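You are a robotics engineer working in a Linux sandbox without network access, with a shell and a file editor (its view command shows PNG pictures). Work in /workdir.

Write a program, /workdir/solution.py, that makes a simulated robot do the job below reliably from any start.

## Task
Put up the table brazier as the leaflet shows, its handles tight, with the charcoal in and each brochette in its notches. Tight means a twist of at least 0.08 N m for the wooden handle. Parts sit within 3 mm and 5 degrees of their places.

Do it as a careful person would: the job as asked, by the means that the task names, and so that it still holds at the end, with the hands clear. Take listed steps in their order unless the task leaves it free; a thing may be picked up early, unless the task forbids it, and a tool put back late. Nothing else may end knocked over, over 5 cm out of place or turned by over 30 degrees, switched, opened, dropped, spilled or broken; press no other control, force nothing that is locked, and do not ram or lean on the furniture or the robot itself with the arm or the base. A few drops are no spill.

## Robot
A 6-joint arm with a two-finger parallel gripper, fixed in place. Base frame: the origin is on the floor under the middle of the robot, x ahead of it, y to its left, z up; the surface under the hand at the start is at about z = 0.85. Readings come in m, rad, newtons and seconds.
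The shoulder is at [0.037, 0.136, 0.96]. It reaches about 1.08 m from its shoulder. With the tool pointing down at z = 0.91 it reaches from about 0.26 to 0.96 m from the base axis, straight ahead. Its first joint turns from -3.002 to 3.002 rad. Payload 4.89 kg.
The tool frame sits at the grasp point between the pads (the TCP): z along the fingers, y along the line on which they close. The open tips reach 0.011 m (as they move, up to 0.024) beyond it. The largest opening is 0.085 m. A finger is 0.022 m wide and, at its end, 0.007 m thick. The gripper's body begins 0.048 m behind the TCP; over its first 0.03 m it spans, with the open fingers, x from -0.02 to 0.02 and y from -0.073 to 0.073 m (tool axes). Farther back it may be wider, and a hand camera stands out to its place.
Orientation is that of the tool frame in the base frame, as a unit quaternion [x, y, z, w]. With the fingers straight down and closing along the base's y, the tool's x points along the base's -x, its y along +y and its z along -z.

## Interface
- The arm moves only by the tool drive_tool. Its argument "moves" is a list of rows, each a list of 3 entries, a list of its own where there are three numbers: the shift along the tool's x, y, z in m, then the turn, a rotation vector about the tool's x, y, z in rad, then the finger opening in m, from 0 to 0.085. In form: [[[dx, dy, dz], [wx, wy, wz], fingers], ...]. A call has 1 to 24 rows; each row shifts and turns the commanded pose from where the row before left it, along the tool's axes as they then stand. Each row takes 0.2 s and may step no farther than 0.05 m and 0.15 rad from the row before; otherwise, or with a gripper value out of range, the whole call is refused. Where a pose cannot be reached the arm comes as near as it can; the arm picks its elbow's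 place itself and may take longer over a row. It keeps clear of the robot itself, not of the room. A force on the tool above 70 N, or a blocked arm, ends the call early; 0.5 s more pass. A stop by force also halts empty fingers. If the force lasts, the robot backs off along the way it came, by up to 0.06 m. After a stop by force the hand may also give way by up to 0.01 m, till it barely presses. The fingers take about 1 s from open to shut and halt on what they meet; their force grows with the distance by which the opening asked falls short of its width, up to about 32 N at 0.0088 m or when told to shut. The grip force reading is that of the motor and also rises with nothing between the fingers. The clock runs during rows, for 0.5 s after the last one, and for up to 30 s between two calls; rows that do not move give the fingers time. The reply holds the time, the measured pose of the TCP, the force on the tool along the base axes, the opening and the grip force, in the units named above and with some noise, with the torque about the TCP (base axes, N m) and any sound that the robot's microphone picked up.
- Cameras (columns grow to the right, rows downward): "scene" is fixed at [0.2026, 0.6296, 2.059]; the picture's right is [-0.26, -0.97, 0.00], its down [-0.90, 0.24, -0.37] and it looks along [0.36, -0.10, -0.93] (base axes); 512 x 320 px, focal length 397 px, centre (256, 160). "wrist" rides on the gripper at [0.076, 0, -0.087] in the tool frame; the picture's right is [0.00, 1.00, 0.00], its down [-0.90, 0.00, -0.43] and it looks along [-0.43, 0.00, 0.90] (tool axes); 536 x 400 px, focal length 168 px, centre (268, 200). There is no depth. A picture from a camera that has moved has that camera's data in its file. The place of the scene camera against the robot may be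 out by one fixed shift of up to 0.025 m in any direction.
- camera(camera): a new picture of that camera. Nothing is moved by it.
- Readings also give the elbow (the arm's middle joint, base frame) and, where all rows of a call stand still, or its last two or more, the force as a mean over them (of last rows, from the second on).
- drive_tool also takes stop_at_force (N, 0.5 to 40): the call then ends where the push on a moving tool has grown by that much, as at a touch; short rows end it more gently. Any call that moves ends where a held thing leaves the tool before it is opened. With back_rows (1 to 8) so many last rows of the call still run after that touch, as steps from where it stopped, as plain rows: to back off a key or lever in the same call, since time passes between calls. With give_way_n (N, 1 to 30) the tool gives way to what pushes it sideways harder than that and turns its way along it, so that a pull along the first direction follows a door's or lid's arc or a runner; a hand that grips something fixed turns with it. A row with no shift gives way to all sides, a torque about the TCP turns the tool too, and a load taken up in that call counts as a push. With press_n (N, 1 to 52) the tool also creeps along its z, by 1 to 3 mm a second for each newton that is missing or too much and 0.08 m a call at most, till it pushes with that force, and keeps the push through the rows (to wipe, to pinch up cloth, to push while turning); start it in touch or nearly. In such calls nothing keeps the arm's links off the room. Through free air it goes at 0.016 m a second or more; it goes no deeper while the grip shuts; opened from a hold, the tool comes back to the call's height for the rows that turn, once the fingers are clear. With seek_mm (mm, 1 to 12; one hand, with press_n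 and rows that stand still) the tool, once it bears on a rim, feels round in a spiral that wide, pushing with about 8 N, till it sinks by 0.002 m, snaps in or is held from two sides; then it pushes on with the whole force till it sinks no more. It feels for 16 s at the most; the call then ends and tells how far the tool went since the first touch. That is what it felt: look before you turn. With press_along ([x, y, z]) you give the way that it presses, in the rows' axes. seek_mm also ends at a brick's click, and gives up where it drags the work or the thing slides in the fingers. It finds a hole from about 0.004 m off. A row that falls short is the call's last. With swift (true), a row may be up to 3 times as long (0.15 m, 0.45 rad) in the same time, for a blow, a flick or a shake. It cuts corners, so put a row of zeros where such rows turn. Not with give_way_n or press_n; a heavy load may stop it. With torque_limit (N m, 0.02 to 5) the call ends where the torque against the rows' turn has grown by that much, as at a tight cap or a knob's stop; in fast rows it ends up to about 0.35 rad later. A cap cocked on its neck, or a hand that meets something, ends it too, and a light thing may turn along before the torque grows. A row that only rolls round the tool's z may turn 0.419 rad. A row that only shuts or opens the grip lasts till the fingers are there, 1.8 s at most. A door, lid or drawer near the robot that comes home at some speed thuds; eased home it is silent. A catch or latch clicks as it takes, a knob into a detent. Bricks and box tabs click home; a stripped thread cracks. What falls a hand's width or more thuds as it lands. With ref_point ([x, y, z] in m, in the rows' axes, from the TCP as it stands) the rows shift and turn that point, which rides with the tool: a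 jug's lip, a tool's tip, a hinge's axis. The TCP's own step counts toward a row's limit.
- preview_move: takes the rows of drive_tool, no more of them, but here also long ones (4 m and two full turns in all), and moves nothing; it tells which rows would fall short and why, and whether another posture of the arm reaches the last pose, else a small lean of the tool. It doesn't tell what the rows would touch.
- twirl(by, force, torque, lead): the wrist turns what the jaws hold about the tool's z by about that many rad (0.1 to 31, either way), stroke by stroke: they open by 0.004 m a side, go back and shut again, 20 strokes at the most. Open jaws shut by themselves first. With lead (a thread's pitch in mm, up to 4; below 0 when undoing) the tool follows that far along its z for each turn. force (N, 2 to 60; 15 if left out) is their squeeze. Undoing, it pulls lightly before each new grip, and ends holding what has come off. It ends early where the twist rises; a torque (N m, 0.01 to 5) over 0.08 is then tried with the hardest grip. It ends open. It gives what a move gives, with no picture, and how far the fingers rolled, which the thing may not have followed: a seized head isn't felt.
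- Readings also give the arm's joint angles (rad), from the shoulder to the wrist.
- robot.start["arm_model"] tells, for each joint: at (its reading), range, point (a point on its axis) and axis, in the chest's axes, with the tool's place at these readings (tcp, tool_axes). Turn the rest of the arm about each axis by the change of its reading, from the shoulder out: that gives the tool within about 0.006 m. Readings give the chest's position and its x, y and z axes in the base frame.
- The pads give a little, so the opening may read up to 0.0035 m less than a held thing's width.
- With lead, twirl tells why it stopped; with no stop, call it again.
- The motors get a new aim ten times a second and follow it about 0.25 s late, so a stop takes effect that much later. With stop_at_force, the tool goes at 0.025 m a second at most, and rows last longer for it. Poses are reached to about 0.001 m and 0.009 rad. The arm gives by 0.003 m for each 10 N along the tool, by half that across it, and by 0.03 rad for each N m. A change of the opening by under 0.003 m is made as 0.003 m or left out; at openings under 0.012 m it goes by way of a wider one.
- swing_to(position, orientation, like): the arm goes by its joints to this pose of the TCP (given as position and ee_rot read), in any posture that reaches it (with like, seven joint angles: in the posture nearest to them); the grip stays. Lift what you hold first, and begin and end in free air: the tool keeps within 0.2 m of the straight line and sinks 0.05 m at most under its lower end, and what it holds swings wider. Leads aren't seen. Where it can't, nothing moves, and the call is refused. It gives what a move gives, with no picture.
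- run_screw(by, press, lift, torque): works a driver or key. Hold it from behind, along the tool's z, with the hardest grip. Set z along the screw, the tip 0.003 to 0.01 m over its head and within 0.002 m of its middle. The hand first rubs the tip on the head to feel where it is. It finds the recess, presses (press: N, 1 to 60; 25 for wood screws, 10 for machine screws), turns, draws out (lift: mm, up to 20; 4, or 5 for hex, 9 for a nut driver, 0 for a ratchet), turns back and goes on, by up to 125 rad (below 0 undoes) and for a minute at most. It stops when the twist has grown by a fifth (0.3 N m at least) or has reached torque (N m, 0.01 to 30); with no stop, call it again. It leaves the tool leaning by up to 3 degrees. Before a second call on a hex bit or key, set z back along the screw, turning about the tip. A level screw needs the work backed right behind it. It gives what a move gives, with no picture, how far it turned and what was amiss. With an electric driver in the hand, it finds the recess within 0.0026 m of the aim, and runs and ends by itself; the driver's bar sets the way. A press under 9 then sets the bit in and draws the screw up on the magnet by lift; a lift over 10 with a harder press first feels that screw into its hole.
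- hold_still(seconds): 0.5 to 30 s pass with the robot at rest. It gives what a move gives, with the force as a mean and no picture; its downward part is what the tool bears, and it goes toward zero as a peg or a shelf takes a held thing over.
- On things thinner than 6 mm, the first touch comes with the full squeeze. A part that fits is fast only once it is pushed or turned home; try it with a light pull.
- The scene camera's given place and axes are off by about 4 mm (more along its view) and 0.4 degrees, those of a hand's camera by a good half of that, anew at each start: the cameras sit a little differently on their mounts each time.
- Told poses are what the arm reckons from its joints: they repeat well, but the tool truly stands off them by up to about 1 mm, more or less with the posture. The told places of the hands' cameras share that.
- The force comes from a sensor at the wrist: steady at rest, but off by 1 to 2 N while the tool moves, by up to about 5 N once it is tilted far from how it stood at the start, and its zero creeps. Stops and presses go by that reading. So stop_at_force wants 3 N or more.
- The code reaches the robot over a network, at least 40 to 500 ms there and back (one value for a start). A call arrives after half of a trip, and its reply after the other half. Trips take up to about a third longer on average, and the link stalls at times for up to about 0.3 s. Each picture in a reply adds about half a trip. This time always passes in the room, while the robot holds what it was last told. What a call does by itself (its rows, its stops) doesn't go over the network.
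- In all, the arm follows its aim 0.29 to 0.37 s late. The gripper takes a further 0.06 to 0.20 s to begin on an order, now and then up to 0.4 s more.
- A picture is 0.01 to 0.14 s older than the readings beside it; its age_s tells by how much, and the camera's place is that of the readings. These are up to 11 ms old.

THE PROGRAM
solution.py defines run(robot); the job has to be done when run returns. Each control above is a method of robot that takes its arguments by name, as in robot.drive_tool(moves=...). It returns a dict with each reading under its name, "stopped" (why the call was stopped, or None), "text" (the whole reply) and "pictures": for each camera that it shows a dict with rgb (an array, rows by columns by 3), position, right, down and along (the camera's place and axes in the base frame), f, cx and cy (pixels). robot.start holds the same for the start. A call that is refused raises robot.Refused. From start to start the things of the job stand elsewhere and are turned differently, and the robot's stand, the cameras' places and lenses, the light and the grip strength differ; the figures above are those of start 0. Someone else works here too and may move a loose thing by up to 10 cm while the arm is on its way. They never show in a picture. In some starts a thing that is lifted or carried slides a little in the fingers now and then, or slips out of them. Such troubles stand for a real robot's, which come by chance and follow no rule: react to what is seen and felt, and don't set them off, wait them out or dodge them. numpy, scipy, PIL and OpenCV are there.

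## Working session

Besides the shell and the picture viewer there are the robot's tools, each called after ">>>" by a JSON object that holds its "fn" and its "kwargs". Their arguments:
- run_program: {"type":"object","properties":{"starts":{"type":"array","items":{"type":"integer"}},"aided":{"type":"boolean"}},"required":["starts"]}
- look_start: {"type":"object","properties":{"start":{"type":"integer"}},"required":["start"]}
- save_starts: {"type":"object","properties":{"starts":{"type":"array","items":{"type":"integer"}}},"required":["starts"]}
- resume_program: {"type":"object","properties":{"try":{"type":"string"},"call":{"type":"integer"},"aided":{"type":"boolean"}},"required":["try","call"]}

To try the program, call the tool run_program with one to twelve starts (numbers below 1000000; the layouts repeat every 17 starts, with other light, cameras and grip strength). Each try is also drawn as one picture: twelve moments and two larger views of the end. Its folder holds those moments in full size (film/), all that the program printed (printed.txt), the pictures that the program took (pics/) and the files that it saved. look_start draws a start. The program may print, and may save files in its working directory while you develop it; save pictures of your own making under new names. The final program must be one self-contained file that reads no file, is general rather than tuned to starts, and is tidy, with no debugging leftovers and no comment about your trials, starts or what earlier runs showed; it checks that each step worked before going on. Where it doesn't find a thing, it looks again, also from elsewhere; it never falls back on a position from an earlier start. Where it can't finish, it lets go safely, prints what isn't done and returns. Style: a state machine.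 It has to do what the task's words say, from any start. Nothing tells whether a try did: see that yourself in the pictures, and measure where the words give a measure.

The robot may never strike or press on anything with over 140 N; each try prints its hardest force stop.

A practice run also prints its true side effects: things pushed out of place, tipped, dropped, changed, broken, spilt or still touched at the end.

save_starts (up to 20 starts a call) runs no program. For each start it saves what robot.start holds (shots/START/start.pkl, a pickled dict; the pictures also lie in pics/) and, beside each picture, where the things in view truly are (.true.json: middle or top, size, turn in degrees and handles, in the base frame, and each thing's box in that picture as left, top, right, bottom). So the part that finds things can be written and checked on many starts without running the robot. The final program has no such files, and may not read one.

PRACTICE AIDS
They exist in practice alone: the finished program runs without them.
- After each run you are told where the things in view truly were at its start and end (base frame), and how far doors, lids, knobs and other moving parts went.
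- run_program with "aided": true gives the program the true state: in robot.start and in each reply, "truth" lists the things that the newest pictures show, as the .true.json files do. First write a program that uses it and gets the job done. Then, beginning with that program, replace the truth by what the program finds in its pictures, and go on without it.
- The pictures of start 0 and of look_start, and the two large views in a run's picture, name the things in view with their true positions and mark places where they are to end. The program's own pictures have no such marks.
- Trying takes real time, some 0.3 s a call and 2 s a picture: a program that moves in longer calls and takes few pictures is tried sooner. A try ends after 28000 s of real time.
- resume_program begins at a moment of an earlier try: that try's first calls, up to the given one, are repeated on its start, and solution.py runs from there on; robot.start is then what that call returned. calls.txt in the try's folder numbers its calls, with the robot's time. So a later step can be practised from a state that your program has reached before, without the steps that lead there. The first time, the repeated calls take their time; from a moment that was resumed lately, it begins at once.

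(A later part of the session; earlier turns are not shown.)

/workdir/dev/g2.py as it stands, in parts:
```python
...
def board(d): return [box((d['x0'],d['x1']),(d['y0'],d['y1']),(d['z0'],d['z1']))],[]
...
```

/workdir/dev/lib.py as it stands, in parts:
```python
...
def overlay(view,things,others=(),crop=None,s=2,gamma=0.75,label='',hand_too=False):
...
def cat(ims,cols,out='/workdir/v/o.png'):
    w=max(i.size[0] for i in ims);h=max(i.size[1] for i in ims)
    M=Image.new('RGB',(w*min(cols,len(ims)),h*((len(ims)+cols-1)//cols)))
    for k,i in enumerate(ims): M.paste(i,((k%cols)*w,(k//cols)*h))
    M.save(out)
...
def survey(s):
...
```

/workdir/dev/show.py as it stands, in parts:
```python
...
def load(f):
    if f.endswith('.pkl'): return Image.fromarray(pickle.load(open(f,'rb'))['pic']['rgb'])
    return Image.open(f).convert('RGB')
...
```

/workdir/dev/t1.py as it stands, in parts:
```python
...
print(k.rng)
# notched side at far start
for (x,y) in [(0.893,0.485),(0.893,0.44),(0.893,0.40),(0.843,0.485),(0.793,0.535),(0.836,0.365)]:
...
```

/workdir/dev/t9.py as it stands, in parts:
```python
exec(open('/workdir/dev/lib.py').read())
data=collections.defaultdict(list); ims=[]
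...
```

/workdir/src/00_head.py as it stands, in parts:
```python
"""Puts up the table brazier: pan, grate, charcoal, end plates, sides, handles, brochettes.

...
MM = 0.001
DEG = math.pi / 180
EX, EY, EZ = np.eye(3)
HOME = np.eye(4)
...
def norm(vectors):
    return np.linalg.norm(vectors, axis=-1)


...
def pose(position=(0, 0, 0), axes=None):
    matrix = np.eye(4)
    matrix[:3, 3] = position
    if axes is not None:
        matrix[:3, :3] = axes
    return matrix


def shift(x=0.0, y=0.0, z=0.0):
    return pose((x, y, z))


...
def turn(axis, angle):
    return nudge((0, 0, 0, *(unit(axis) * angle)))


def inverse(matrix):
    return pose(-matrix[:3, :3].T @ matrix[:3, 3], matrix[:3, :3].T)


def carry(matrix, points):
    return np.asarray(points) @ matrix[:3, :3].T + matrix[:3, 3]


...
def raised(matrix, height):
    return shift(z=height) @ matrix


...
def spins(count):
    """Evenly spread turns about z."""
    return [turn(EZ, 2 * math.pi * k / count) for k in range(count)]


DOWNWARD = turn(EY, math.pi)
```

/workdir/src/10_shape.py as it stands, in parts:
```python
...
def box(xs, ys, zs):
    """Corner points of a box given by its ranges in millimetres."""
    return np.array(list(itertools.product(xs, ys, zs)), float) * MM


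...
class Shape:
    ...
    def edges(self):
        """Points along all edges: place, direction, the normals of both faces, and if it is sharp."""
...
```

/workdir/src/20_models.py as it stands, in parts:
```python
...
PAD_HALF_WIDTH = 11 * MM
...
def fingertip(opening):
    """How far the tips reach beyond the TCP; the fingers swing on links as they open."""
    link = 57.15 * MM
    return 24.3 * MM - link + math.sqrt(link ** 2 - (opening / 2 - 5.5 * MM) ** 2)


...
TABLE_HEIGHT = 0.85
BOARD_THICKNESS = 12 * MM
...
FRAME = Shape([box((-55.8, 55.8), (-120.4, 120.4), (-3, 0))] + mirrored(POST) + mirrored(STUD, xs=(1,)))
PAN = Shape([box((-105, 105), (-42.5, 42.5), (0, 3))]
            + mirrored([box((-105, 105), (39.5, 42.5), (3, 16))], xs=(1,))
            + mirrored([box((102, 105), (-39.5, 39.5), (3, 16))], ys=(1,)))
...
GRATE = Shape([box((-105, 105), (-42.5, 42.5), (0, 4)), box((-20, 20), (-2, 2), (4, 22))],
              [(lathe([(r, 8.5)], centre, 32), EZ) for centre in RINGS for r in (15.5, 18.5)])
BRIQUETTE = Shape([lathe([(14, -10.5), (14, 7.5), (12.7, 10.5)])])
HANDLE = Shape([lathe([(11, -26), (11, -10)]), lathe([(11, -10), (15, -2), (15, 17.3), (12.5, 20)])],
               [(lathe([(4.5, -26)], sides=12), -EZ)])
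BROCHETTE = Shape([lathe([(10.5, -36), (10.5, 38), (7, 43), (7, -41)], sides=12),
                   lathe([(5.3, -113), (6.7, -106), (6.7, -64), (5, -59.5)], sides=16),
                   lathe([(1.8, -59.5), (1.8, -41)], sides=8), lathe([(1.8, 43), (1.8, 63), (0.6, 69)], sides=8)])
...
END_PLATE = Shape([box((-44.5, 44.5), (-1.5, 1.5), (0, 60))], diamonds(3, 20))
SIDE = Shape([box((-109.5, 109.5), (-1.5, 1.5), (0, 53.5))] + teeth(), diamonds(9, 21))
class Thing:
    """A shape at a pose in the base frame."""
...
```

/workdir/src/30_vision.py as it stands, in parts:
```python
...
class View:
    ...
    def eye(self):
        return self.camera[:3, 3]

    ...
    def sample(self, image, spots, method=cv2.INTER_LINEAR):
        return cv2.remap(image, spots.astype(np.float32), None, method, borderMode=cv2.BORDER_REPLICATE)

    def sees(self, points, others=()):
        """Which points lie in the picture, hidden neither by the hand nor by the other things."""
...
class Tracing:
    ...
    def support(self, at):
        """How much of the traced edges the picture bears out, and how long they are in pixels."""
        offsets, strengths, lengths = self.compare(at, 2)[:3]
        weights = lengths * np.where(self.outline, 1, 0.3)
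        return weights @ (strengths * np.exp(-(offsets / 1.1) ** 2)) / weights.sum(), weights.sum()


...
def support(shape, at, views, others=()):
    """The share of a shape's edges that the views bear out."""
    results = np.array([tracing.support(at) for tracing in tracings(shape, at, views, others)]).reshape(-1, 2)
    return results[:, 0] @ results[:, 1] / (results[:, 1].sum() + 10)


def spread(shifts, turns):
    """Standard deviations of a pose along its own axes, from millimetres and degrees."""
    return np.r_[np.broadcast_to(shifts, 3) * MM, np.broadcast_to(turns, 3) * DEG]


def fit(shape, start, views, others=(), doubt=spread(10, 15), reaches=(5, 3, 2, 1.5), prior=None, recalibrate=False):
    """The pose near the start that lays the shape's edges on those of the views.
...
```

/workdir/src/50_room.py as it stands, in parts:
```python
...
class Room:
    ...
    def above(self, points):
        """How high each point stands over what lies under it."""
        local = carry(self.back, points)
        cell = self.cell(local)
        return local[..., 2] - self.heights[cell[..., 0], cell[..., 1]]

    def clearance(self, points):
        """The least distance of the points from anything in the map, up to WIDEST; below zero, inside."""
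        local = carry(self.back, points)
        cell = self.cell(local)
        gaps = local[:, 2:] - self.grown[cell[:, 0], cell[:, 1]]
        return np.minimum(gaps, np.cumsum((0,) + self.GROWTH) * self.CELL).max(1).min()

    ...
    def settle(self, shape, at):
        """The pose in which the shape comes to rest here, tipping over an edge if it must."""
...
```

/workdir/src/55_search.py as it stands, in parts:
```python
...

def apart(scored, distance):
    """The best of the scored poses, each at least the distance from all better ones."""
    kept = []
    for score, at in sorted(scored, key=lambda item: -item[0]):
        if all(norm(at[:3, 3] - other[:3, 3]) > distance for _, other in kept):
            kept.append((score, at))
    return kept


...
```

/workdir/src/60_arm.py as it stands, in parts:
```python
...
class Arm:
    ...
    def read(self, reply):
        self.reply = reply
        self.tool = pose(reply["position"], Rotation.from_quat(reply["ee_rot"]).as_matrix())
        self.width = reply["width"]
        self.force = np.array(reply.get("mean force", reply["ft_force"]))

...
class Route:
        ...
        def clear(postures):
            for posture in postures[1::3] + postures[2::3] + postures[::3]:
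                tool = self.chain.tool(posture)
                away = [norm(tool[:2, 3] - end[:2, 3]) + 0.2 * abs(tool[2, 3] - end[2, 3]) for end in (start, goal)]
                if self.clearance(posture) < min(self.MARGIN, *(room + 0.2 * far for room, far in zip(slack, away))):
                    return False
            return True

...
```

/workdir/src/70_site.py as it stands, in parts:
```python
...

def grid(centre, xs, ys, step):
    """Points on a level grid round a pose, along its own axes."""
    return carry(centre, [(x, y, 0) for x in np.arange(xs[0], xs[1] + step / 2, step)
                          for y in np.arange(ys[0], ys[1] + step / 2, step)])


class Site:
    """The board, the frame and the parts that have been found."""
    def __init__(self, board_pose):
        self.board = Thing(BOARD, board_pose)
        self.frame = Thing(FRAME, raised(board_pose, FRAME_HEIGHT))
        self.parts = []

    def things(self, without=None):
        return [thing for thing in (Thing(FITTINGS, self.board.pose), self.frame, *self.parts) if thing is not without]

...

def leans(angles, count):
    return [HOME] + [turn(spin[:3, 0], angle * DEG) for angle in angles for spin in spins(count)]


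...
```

View /workdir/v/o.png

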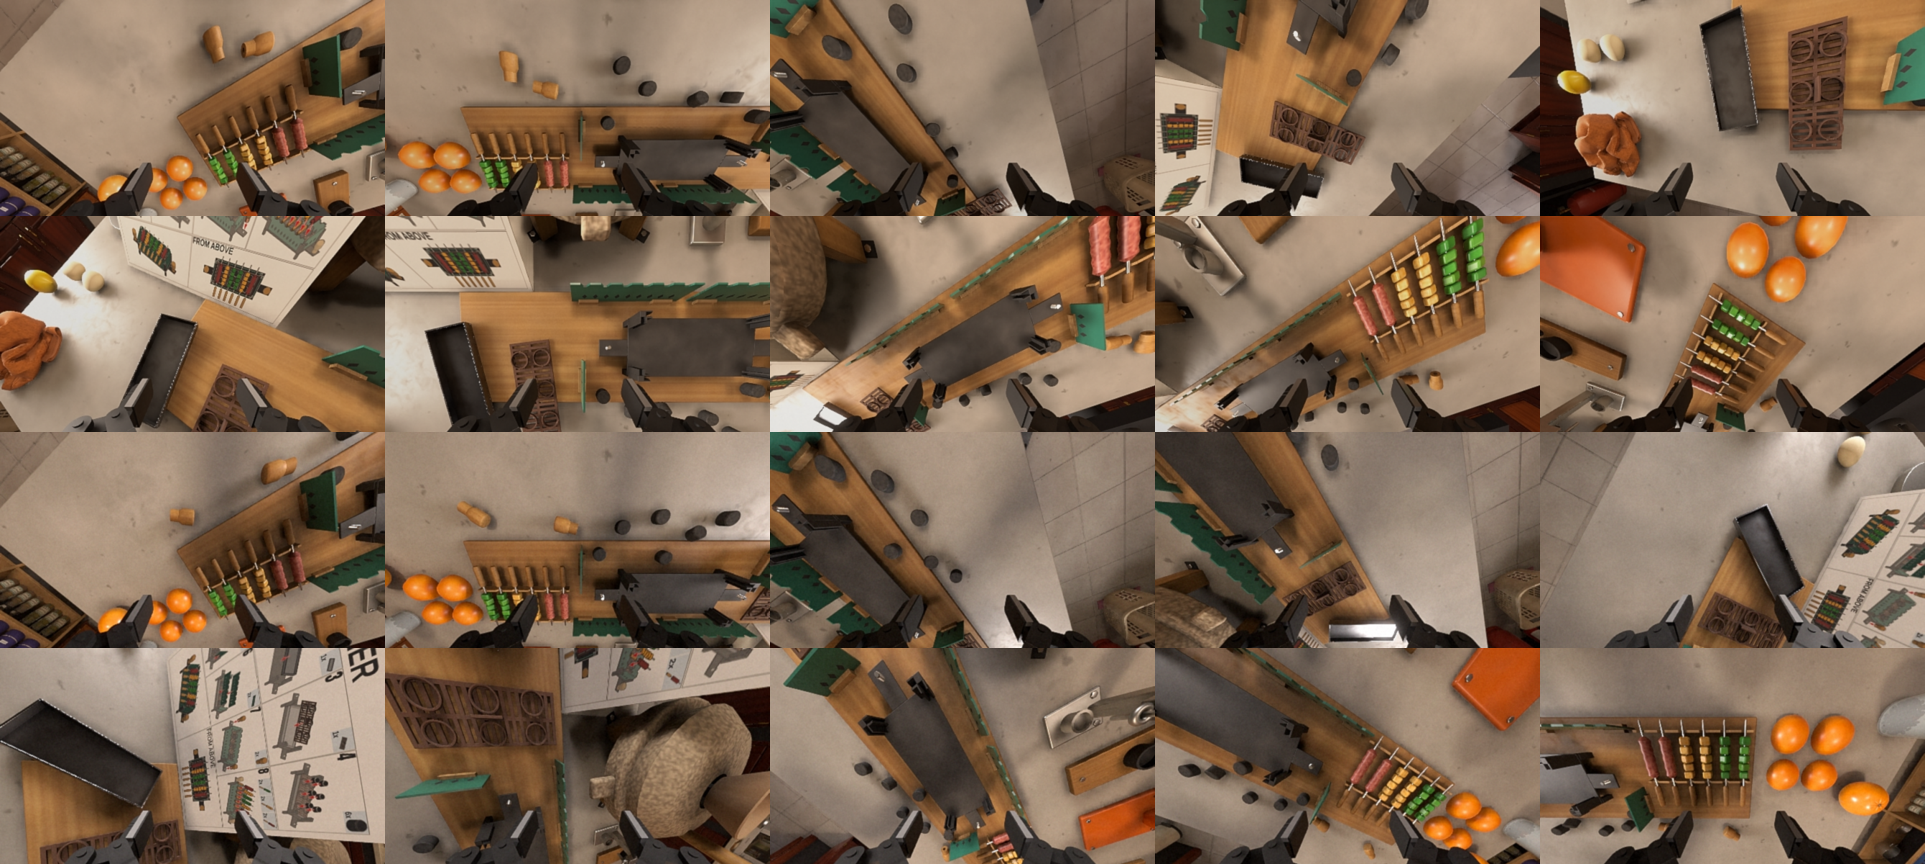

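```bash
cd /workdir; cat > src/40_kinds.py <<'E'


# ---------------------------------------------------------------- kinds of parts

# Colours as ranges of log(red / green), log(blue / green) and log(green), each less that of the table.
ANY = (-9, 9)
STEEL = ((-0.15, 0.08), (-0.07, 0.22), ANY)
SOOT = ((-0.08, 0.08), (-0.07, 0.14), (-9, -0.5))
RUST = ((0.13, 0.34), (-0.3, 0.02), (-9, -0.45))
ENAMEL = ((-9, -0.06), (-0.45, 0.05), ANY)
WOOD = ((0.17, 0.37), (-0.55, -0.22), ANY)
MINCE = ((0.35, 9), (-0.2, 0.05), ANY)
POULTRY = ((0.0, 0.37), (-9, -0.43), (-0.55, 9))
PEPPER = ((-9, -0.22), (-9, -0.33), ANY)

LYING = turn(EY, 90 * DEG)
Grasp = collections.namedtuple("Grasp", "tool width cost lean")
Kind = collections.namedtuple("Kind", "name count shape paint attitudes twins grasps round")


def attitudes(rest, period=0, step=1):
    return [turn(EZ, yaw * DEG) @ rest for yaw in np.arange(0, max(period, step), step)]


def pinches(bite, width, leans, cost=0.0):
    """Grasps whose lowest fingertip corner stands at the bite's origin. The fingers come down the bite's
    z and close along its y; they lean about that line, with the camera on either side."""
    tip = fingertip(width)
    for lean in leans:
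        for side, half_turn in itertools.product((1, -1) if lean else (1,), spins(2)):
            angle = side * lean * DEG
            corner = carry(turn(EY, angle), (-side * PAD_HALF_WIDTH, 0, 0))
            tool = shift(-corner[0] * 0.7 * min(lean / 30, 1), 0, -corner[2]) @ turn(EY, angle) @ shift(z=-tip)
            yield Grasp(bite @ tool @ half_turn, width, cost + lean / 30, lean)


def from_above(x, y, z):
    return shift(x * MM, y * MM, z * MM) @ DOWNWARD


def pan_grasps():
    for x in (0, -20, 20, -40, 40):
        yield from pinches(from_above(x, 41, 5.5), 3 * MM, (0, 10, 20, 30, 40), abs(x) / 40)
    for y in (0, -20, 20):
        yield from pinches(from_above(103.5, y, 5.5) @ turn(EZ, 90 * DEG), 3 * MM, (0, 15, 30, 40), 3 + abs(y) / 40)


def grate_grasps():
    yield from pinches(from_above(0, 0, 10.5), 4 * MM, (0, 10, 20, 30, 40))


def briquette_grasps():
    yield from pinches(from_above(0, 0, -3.5), 28 * MM, (0, 10, 20, 32, 45, 58))
    yield from pinches(from_above(0, 0, -7), 28 * MM, (35, 45, 55), 2)


def plate_grasps(offsets):
    for x in offsets:
        yield from pinches(from_above(x, 0, 42), 3 * MM, (0, 10, 20, 30, 40), abs(x) / 30)


def handle_grasps():
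    yield from pinches(from_above(0, 0, -2), 30 * MM, (0, 3, 6, 35, 45, 55))


def brochette_grasps():
    for z, cost in ((-75, 0), (-86, 0.3), (-98, 0.8)):
        for depth, extra in ((7.5, 0), (4, 0.7)):
            bite = shift(z=z * MM) @ inverse(LYING) @ from_above(0, 0, -depth)
            yield from pinches(bite, 13.4 * MM, (0, 15, 30), cost + extra)


def brochette_kind(name, colour):
    paint = [(box((0,), (0,), range(-34, 35, 17)), colour), (box((0,), (0,), (-104, -86, -68)), WOOD)]
    return Kind(name, 2, BROCHETTE, paint, attitudes(LYING, 360, 3), spins(24), list(brochette_grasps()), True)


def plate_kind(name, shape, xs, offsets):
    rests = attitudes(HOME, 180, 3) + attitudes(turn(EX, 90 * DEG), 360, 4)
    return Kind(name, 2, shape, [(box(xs, (0,), (36, 48)), ENAMEL)], rests, spins(2), list(plate_grasps(offsets)), False)


ASH_PAN = Kind("ash pan", 1, PAN, [(box((-85, -40, 0, 40, 85), (-25, 25), (3,)), STEEL)],
               attitudes(HOME, 180, 3), spins(2), list(pan_grasps()), False)
FIRE_GRATE = Kind("grate", 1, GRATE, [(box((-100, -68, -34, 0, 34, 68, 100), (-39, 0, 39), (4,)), RUST)],
                  attitudes(HOME, 180, 3), spins(2), list(grate_grasps()), False)
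CHARCOAL = Kind("briquette", 6, BRIQUETTE, [(box((-6, 6), (-6, 6), (-4, 4)), SOOT)],
                attitudes(HOME) + attitudes(LYING, 180, 15), spins(24), list(briquette_grasps()), True)
END = plate_kind("end plate", END_PLATE, (-34, -12, 12, 34), (0, -15, 15))
NOTCHED_SIDE = plate_kind("notched side", SIDE, (-98, -60, -20, 20, 60, 98), (0, -34, 34, -68, 68))
KNOB = Kind("handle", 2, HANDLE, [(box((-5, 5), (-5, 5), (-18, 12)), WOOD)],
            attitudes(HOME) + attitudes(DOWNWARD) + attitudes(LYING, 360, 12), spins(24), list(handle_grasps()), True)
KEFTA = brochette_kind("kefta brochette", MINCE)
CHICKEN = brochette_kind("chicken brochette", POULTRY)
PEPPERS = brochette_kind("pepper brochette", PEPPER)
KINDS = (NOTCHED_SIDE, END, KEFTA, PEPPERS, CHICKEN, FIRE_GRATE, ASH_PAN, CHARCOAL, KNOB)


class Part(Thing):
    def __init__(self, kind, at):
        super().__init__(kind.shape, at)
        self.kind = kind
E
python3 - <<'E'
p='/workdir/src/55_search.py'; s=open(p).read()
a=s.index('def apart')
s=s[:a]+'''def apart(scored, distance, centre=(0, 0, 0)):
    """The best of the scored poses, each with its centre at least the distance from all better ones."""
    kept, places = [], np.zeros((0, 3))
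    for score, at in sorted(scored, key=lambda item: -item[0]):
        if (norm(places - carry(at, centre)) > distance).all():
            kept.append((score, at))
            places = np.vstack([places, carry(at, centre)])
    return kept


def tints(rgb):
    red, green, blue = np.moveaxis(np.log(rgb + 8), -1, 0)
    return np.stack([red - green, blue - green, green], -1)


def likeness(tint, colour):
    """How well tints, less that of the table, go with a colour: 1 within its ranges, 0 well outside."""
    low, high = np.array(colour, np.float32).T
    outside = np.maximum(np.maximum(low - tint, tint - high), 0) / np.float32((0.07, 0.07, 0.2))
    return np.clip(1 - outside.sum(-1), 0, 1)


class Sweep:
    """A view made ready for trying many poses at once: edges by direction, colours, and what is covered."""

    BINS = 8

    def __init__(self, view, white):
        self.view = view
        self.tint = tints(view.image) - np.float32(white)
        self.colours = {}
        dx, dy = (cv2.Sobel(view.image, -1, *order) / 8 for order in ((1, 0), (0, 1)))
        even, odd = (dx * dx - dy * dy).sum(2), 2 * (dx * dy).sum(2)
        size = np.hypot(even, odd) + 1e-6
        strength = view.strength(np.sqrt(size))
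        leeway = np.ones((3, 3) if view.eye[2] > TABLE_HEIGHT + 0.2 else (5, 5))
        layers = []
        for angle in np.arange(self.BINS) * 2 * math.pi / self.BINS:
            layer = strength * np.maximum((even * math.cos(angle) + odd * math.sin(angle)) / size, 0) ** 2
            layer = cv2.dilate(layer.astype(np.float32), leeway)
            layers.append(layer - 0.6 * cv2.blur(layer, (17, 17)))
        self.edges = np.stack(layers)
        self.free = np.pad(np.ones(np.subtract(size.shape, 4), np.float32), 2)
        self.cover(view.gripper)

    def cover(self, thing):
        for solid in thing.shape.solids:
            points = carry(thing.pose, solid)
            spots, inside = self.view.pixels(points[(points - self.view.eye) @ self.view.camera[:3, 2] > 0.005])
            if inside.any():
                outline = cv2.convexHull(spots.round().astype(np.int32))
                cv2.fillConvexPoly(self.free, outline, 0)
                cv2.polylines(self.free, [outline], True, 0, 2)

    def locate(self, points, places):
        """Pixels of the points, shifted to each of the places."""
        view = self.view
        shifts, local = np.float32(places @ view.camera[:3, :3]).T, np.float32(carry(inverse(view.camera), points)).T
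        x, y, z = shifts[:, :, None] + local[:, None]
        scale = np.float32(view.focal) / np.maximum(z, 1e-3)
        return tuple(np.clip(side * scale + np.float32(view.centre[k] + 0.5), 0, view.size[k] - 1).astype(np.int32)
                     for side, k in ((y, 1), (x, 0)))

    def painted(self, points, colour, places):
        """For each place, how many of the points show the colour and how many show at all, as shares."""
        if colour not in self.colours:
            self.colours[colour] = likeness(self.tint, colour)
        pixels = self.locate(points, places)
        free = self.free[pixels]
        return np.array([(self.colours[colour][pixels] * free).mean(1), free.mean(1)])

    def outlined(self, shape, axes, places):
        """For each place, how much of the shape's outline lies on edges and how much shows, as shares."""
        middle = pose(places.mean(0), axes)
        points, ways, one, two, _ = shape.edges
        to_eye = carry(inverse(middle), self.view.eye) - points
        pick = np.flatnonzero((one * to_eye).sum(1) * (two * to_eye).sum(1) < 0)
        pick = pick[::max(1, len(pick) // 50)]
        points, ways = points[pick] @ axes.T, ways[pick] @ axes.T
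        along = np.subtract(*(self.view.pixels(points + middle[:3, 3] + k * MM * ways)[0] for k in (1, 0)))
        bins = np.rint(np.arctan2(along[:, 0], -along[:, 1]) / math.pi * self.BINS).astype(int) % self.BINS
        pixels = self.locate(points, places)
        free = self.free[pixels]
        return np.array([(self.edges[(bins, *pixels)] * free).mean(1), free.mean(1)])


def pooled(shares):
    hits, shown = sum(shares)
    return hits / (shown + 0.1)


def colouring(paint, axes, places, sweeps):
    return np.min([np.ones(len(places))] + [pooled(sweep.painted(points @ axes.T, colour, places) for sweep in sweeps)
                                            for points, colour in paint], axis=0)


def scan(shape, paint, rests, sweeps, ground):
    """Poses, best first, at which the shape's outline and colours show if it rests on the ground points."""
    found = []
    tiles = np.unique(np.floor(ground[:, :2] / 0.08), axis=0, return_inverse=True)[1]
    for tile in range(tiles.max(initial=-1) + 1):
        points = ground[tiles == tile]
        shown = [sweep.free[sweep.locate(np.zeros((1, 3)), points)].mean() for sweep in sweeps]
        order = np.argsort([(share + 0.01) ** -1 * norm(sweep.view.eye - points[0]) for share, sweep in zip(shown, sweeps)])
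        near = [sweeps[k] for k in order[:3]]
        if paint and max(colouring([(box((0,), (0,), (z,)), paint[0][1])], np.eye(3), points, near).max() for z in (8, 40)) < 0.4:
            continue
        for rest in rests:
            axes = rest[:3, :3]
            places = points - (*(axes @ shape.middle)[:2], (shape.corners @ axes[2]).min())
            coloured = colouring(paint, axes, places, near)
            places, coloured = places[coloured > 0.45], coloured[coloured > 0.45]
            if len(places):
                scores = coloured * pooled(sweep.outlined(shape, axes, places) for sweep in near)
                best = np.argsort(-scores)[:40]
                far = best[norm(places[best] - places[best[0]]) > 0.02]
                found += [(scores[k], pose(places[k], axes)) for k in (best[0], *far[:1])]
    return apart([item for item in found if item[0] > 0.08], 0.014, shape.middle)
'''
open(p,'w').write(s)
p='/workdir/src/70_site.py'; s=open(p).read()
a=s.index('def leans')
s=s[:a].rstrip()+'''

    def take_white(self, views):
        """Takes the table's colour from the strip in front of the board."""
        strip = grid(raised(self.board.pose, -BOARD_THICKNESS), (-0.25, -0.14), (-0.4, 0.4), 0.02)
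        seen = [view.sample(view.image, view.pixels(strip)[0][None])[0][view.sees(strip)] for view in views]
        self.white = np.median(tints(np.vstack(seen)), axis=0)

    def merit(self, kind, at, views, others):
        """How well the views bear out a part of this kind at this pose, from 0 to 1."""
        shares = []
        for points, colour in kind.paint:
            points = carry(at, points)
            seen = [view.sample(view.image, view.pixels(points)[0][None])[0][view.sees(points, others)] for view in views]
            if len(np.vstack(seen)):
                shares.append(likeness(tints(np.vstack(seen)) - self.white, colour).mean())
        return support(kind.shape, at, views, others) * min(1, 1.5 * min(shares, default=0))

    def refine(self, kind, starts, views, others, room):
        """The best fit from several starting poses that rests on something, with its merit."""
        best = 0.0, starts[0]
        for start in starts:
            at = fit(kind.shape, start, views, others, spread(6, 12))
            if -5 * MM < room.above(carry(at, kind.shape.skin)).min() < 9 * MM:
                best = max(best, (self.merit(kind, at, views, others), at), key=lambda item: item[0])
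        return best

    def find(self, kind, count, views, area):
        """Adds up to so many more parts of a kind that the views show within the area, and returns them."""
        room = self.room()
        sweeps = [Sweep(view, self.white) for view in views]
        for sweep, thing in itertools.product(sweeps, self.things()):
            sweep.cover(thing)
        rated = []
        for _, at in scan(kind.shape, kind.paint, kind.attitudes, sweeps, room.ground(area))[:2 * count + 4]:
            near = nearest_views(views, carry(at, kind.shape.middle))
            rated.append(self.refine(kind, [at, room.settle(kind.shape, at)], near, self.things(), room))
        found = []
        for merit, at in sorted(rated, key=lambda item: -item[0]):
            part = Part(kind, at)
            if merit > LEAST_MERIT and len(found) < count and not any(overlap(part, other) for other in self.parts):
                found.append(part)
                self.parts.append(part)
        return found


def nearest_views(views, point, count=4):
    showing = [view for view in views if view.sees(point[None])[0]] or views
    return sorted(showing, key=lambda view: norm(view.eye - point))[:count]


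def overlap(first, second):
    """Whether two things reach well into each other."""
    if norm(first.middle - second.middle) > first.shape.radius + second.shape.radius:
        return False
    depths = second.shape.depth(carry(inverse(second.pose) @ first.pose, first.shape.skin))
    return depths.max() > 4 * MM or (depths > -3 * MM).mean() > 0.6


'''+s[a:]
s=s.replace("        self.parts = []\n","        self.parts = []\n        self.white = np.zeros(3)\n").replace('def grid(','LEAST_MERIT = 0.3\n\n\ndef grid(')
open(p,'w').write(s)
p='/workdir/src/50_room.py'; s=open(p).read()
s=s.replace('''    def clearance(self''','''    def ground(self, points):
        """The points dropped onto what is broad enough to bear a part; none on tall things."""
        local = carry(self.back, points)
        cell = self.cell(local)
        local[:, 2] = cv2.morphologyEx(self.heights, cv2.MORPH_OPEN, np.ones((23, 23)))[cell[:, 0], cell[:, 1]]
        return carry(self.origin, local[local[:, 2] < 0.06])

    def clearance(self''')
open(p,'w').write(s)
E
cat > dev/t10.py <<'E'
exec(open('/workdir/dev/lib.py').read())
cv2.setNumThreads(1)
NAME={'ash pan':'ash','grate':'fire','briquette':'char','end plate':'end','notched side':'notc'}
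for s in map(int,sys.argv[1:]):
    F,S,C,truth=survey(s); site=Site(raised(F,-0.03)); site.take_white(S); views=S+C
    area=grid(site.board.pose,(-0.26,0.18),(-0.56,0.62),0.004)
    log=[]; orig=Site.refine
    def refine(self,*a):
        r=orig(self,*a); log.append(r[0]); return r
    Site.refine=refine
    for k in KINDS:
        t=time.time(); log.clear(); got=site.find(k,k.count,views,area); errs=[]
        for p in got:
            c=[np.array(x['centre']) for x in truth if x['name'].startswith(NAME.get(k.name,k.name[:4]))]
            if c: errs.append(round(float(min(norm(p.middle-x) for x in c))*1000,1))
        print(s,k.name[:7],len(got),'%.0fs'%(time.time()-t),np.round(sorted(log)[::-1][:k.count+2],2),errs)
    Site.refine=orig
    pickle.dump([(p.kind.name,p.pose) for p in site.parts],open(f'/workdir/v/parts{s}.pkl','wb'))
E
OMP_NUM_THREADS=1 python3 dev/t10.py 1 > v/a.txt & OMP_NUM_THREADS=1 python3 dev/t10.py 6 > v/b.txt; wait; cat v/a.txt v/b.txt
```

```text
1 notched 0 12s [0.24 0.24 0.24 0.24] []
1 end pla 1 13s [0.46 0.26 0.23 0.14] [191.0]
1 kefta b 1 5s [0.35 0.25 0.23 0.2 ] [9.0]
1 pepper  2 5s [0.49 0.47 0.41 0.38] [40.6, 8.1]
1 chicken 1 10s [0.33 0.31 0.28 0.  ] [52.5]
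1 grate 1 10s [0.8  0.51 0.48] [0.9]
1 ash pan 1 22s [0.64 0.57 0.5 ] [2.1]
1 briquet 6 4s [0.8  0.79 0.78 0.78 0.65 0.32 0.27 0.26] [1.9, 1.4, 1.0, 1.6, 0.8, 215.6]
1 handle 2 9s [0.85 0.45 0.35 0.34] []
6 notched 0 11s [0.28 0.28 0.26 0.25] []
6 end pla 0 11s [0.29 0.29 0.2  0.  ] []
6 kefta b 2 4s [0.44 0.42 0.28 0.26] [6.8, 37.8]
6 pepper  2 3s [0.48 0.33 0.23 0.  ] [9.4, 27.8]
6 chicken 2 8s [0.69 0.46 0.32 0.3 ] [237.8, 20.3]
6 grate 1 11s [0.78 0.54 0.49] [1.0]
6 ash pan 1 21s [0.73 0.56 0.56] [1.0]
6 briquet 6 4s [0.87 0.84 0.83 0.82 0.78 0.31 0.29 0.24] [2.1, 2.1, 1.4, 1.5, 1.3, 18.9]
6 handle 2 8s [0.87 0.73 0.44 0.36] []
```

```bash
cd /workdir; python3 - <<'E'
p='/workdir/src/70_site.py'; s=open(p).read()
s=s.replace('''            if -5 * MM < room.above(carry(at, kind.shape.skin)).min() < 9 * MM:
''','''            heights = room.above(carry(at, kind.shape.skin))
            if heights.min() < 7 * MM and np.percentile(heights, 25) > -4 * MM:
''').replace('LEAST_MERIT = 0.3','LEAST_MERIT = 0.42')
open(p,'w').write(s)
E
cat > dev/par.sh <<'E'
#!/bin/bash
# par.sh script "args1" "args2"
export OMP_NUM_THREADS=1 OPENBLAS_NUM_THREADS=1
python3 $1 $2 > /workdir/v/a.txt 2>&1 & python3 $1 $3 > /workdir/v/b.txt 2>&1; wait; cat /workdir/v/a.txt /workdir/v/b.txt
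E
chmod +x dev/par.sh; dev/par.sh dev/t10.py 1 6
cat > dev/t11.py <<'E'
exec(open('/workdir/dev/lib.py').read())
ims=[]
for a in sys.argv[1:]:
    s,idx=a.split(':'); F,S,C,truth=survey(int(s)); K={k.name:k for k in KINDS}
    parts=[Part(K[n],p) for n,p in pickle.load(open(f'/workdir/v/parts{s}.pkl','rb'))]; fr=Thing(FRAME,F)
    ims+=[overlay((S+C)[int(i)],parts,parts+[fr],crop=(0,0,536,280),s=1.8,label=f'{s}:{i}') for i in idx.split(',')]
cat(ims,2)
E
python3 dev/t11.py 1:1,7,9 6:0,6,9
```

```text
1 notched 2 12s [0.79 0.77 0.49 0.48] [1.0, 0.7]
1 end pla 2 11s [0.86 0.84 0.52 0.5 ] [0.9, 1.0]
1 kefta b 2 5s [0.45 0.44 0.41 0.38] [8.0, 40.7]
1 pepper  2 4s [0.6  0.54 0.48 0.43] [39.6, 2.2]
1 chicken 2 11s [0.63 0.45 0.41 0.37] [39.6, 3.7]
1 grate 1 11s [0.8  0.54 0.52] [0.9]
1 ash pan 1 23s [0.64 0.57 0.5 ] [2.1]
1 briquet 6 3s [0.8  0.79 0.78 0.78 0.65 0.65 0.36 0.35] [1.9, 1.4, 1.0, 1.6, 0.8, 3.4]
1 handle 2 10s [0.85 0.68 0.39 0.38] []
6 notched 2 11s [0.83 0.8  0.62 0.61] [0.8, 0.9]
6 end pla 2 7s [0.89 0.7  0.5  0.42] [1.0, 2.7]
6 kefta b 2 4s [0.45 0.44 0.39 0.34] [36.4, 5.7]
6 pepper  2 4s [0.72 0.53 0.42 0.39] [2.5, 7.9]
6 chicken 2 9s [0.69 0.56 0.46 0.43] [237.8, 3.0]
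6 grate 1 11s [0.84 0.59 0.58] [1.0]
6 ash pan 1 21s [0.73 0.56 0.56] [1.0]
6 briquet 6 4s [0.87 0.84 0.83 0.82 0.78 0.71 0.49 0.45] [2.1, 2.1, 1.4, 1.5, 1.3, 0.7]
6 handle 2 9s [0.87 0.73 0.48 0.46] []
```

View /workdir/v/o.png

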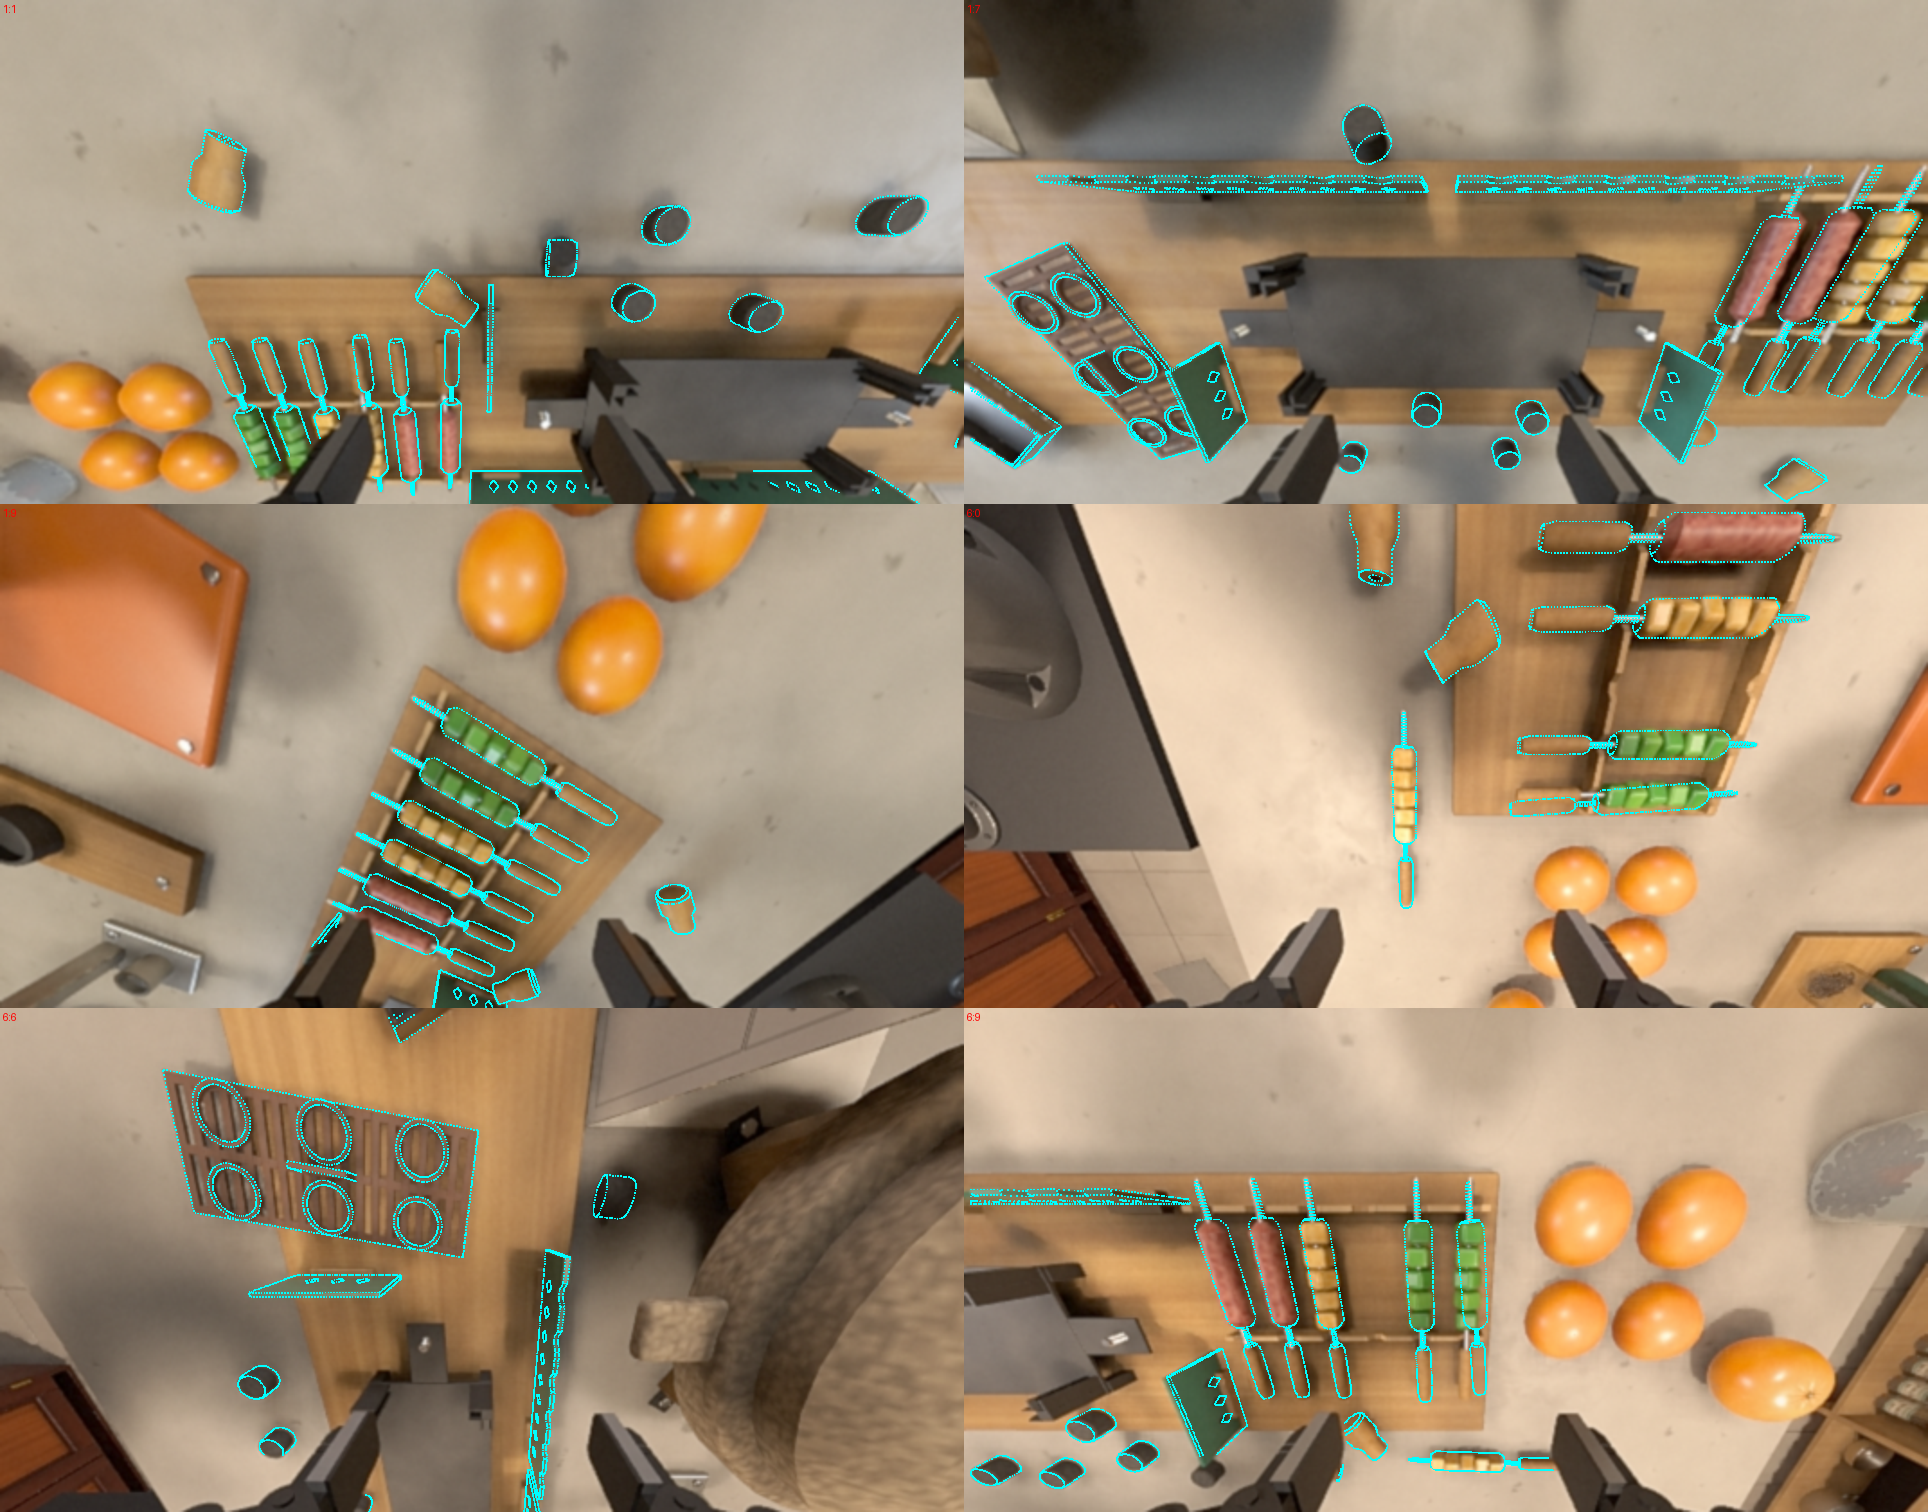

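```bash
cd /workdir; python3 - <<'E'
p='/workdir/src/40_kinds.py'; s=open(p).read()
s=s.replace('''    return Kind(name, 2, BROCHETTE, paint, attitudes(LYING, 360, 3), spins(24)''','''    rests = [raised(LYING, 5.5 * MM)] + attitudes(LYING, 360, 3)
    return Kind(name, 2, BROCHETTE, paint, rests, spins(24)''')
open(p,'w').write(s)
p='/workdir/src/55_search.py'; s=open(p).read()
s=s.replace("(shape.corners @ axes[2]).min())","(shape.corners @ axes[2]).min() - rest[2, 3])")
open(p,'w').write(s)
p='/workdir/src/70_site.py'; s=open(p).read()
s=s.replace('''        rated = []
        for _, at in scan(kind.shape, kind.paint, kind.attitudes,''','''        rests = [pose(axes=self.board.pose[:3, :3]) @ rest for rest in kind.attitudes]
        rated = []
        for _, at in scan(kind.shape, kind.paint, rests,''')
open(p,'w').write(s)
p='/workdir/dev/t10.py'; s=open(p).read()
s=s.replace('''        print(s,k.name[:7],len(got),'%.0fs'%(time.time()-t),np.round(sorted(log)[::-1][:k.count+2],2),errs)''','''        ms=[site.merit(k,p.pose,nearest_views(views,p.middle),site.things(p)) for p in got]
        print(k.name[:4],'!!!'*(k.count-len(got))+'%.2f'%min(ms,default=0),max([e for e in errs if e<25 or 'broch' not in k.name],default='-'),end=' | ')''').replace("    Site.refine=orig\n","    Site.refine=orig; print(s)\n")
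open(p,'w').write(s)
E
timeout 570 dev/par.sh dev/t10.py "1 2 3 4 5" "6 7 8 9 10"
```

```text
notc 0.77 1.0 | end  0.84 1.0 | keft 0.57 1.2 | pepp 0.59 3.3 | chic 0.63 1.1 | grat 0.77 0.9 | ash  0.64 2.1 | briq 0.65 3.5 | hand 0.68 - | 1
notc 0.54 1.0 | end  0.58 1.9 | keft 0.57 0.7 | pepp 0.62 0.8 | chic 0.61 1.2 | grat 0.77 0.4 | ash  0.59 4.1 | briq 0.72 1.8 | hand 0.77 - | 2
notc 0.82 1.3 | end  0.78 1.0 | keft 0.59 0.7 | pepp 0.71 1.5 | chic 0.67 1.4 | grat 0.83 1.3 | ash  0.74 2.2 | briq 0.75 2.2 | hand 0.86 - | 3
notc 0.86 1.1 | end  0.86 1.1 | keft 0.63 0.8 | pepp 0.66 0.8 | chic 0.52 1.0 | grat 0.83 0.4 | ash  0.82 0.7 | briq 0.58 1.9 | hand 0.87 - | 4
notc 0.81 1.4 | end  0.69 2.0 | keft 0.59 2.6 | pepp 0.60 1.6 | chic 0.65 1.4 | grat 0.84 1.5 | ash  0.73 2.0 | briq 0.76 2.4 | hand 0.74 - | 5
notc 0.80 0.9 | end  0.70 2.7 | keft 0.61 0.8 | pepp 0.69 2.8 | chic 0.67 1.7 | grat 0.84 1.0 | ash  0.73 1.0 | briq 0.71 2.1 | hand 0.73 - | 6
notc 0.80 1.2 | end  0.83 1.2 | keft 0.66 1.1 | pepp 0.68 1.2 | chic 0.69 1.2 | grat 0.80 1.0 | ash  0.63 2.1 | briq 0.52 2.2 | hand 0.87 - | 7
notc 0.59 67.5 | end  0.73 2.9 | keft 0.63 3.7 | pepp 0.68 1.1 | chic 0.65 1.7 | grat 0.82 0.8 | ash  0.77 1.0 | briq 0.79 2.4 | hand 0.66 - | 8
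notc 0.52 1.6 | end  0.52 1.2 | keft 0.51 1.0 | pepp 0.60 1.6 | chic 0.57 1.8 | grat 0.71 0.2 | ash  0.54 3.0 | briq 0.66 2.2 | hand 0.57 - | 9
notc 0.55 3.4 | end  0.80 1.0 | keft 0.65 0.4 | pepp 0.56 2.6 | chic 0.67 1.4 | grat 0.79 0.6 | ash  0.61 2.4 | briq 0.55 2.2 | hand 0.84 - | 10
```

```bash
cd /workdir; cat > dev/t12.py <<'E'
exec(open('/workdir/dev/lib.py').read())
ims=[]
for s,i in ((6,0),(4,2),(8,4)):
    F,S,C,truth=survey(s); v=S[i]; B=raised(F,-0.042)
    xs,ys=np.meshgrid(np.arange(0.0,-0.6,-0.002),np.arange(0.9,-0.7,-0.002),indexing='ij')
    P=carry(B,np.stack([xs,ys,0*xs],-1)); acc=np.zeros((*xs.shape,3)); best=np.full(xs.shape,9.)
    for v in S:
        sp,ok=v.pixels(P); ok&=sp[...,1]<208; d=np.where(ok,norm(P-v.eye),9); m=d<best; acc[m]=v.sample(v.image,sp)[m]; best=np.minimum(best,d)
    I=Image.fromarray(acc.astype('u1')); d=ImageDraw.Draw(I)
    for k in range(6): d.line([(0,k*50),(800,k*50)],fill='cyan'); d.text((0,k*50),str(-k*100),fill='red')
    for k in range(16): d.text((k*50,10),str(900-k*100),fill='red')
    d.text((60,30),str(F[:2,3]),fill='red'); ims.append(I)
cat(ims,2)
E
python3 dev/t12.py
```

```text
(no output)
```

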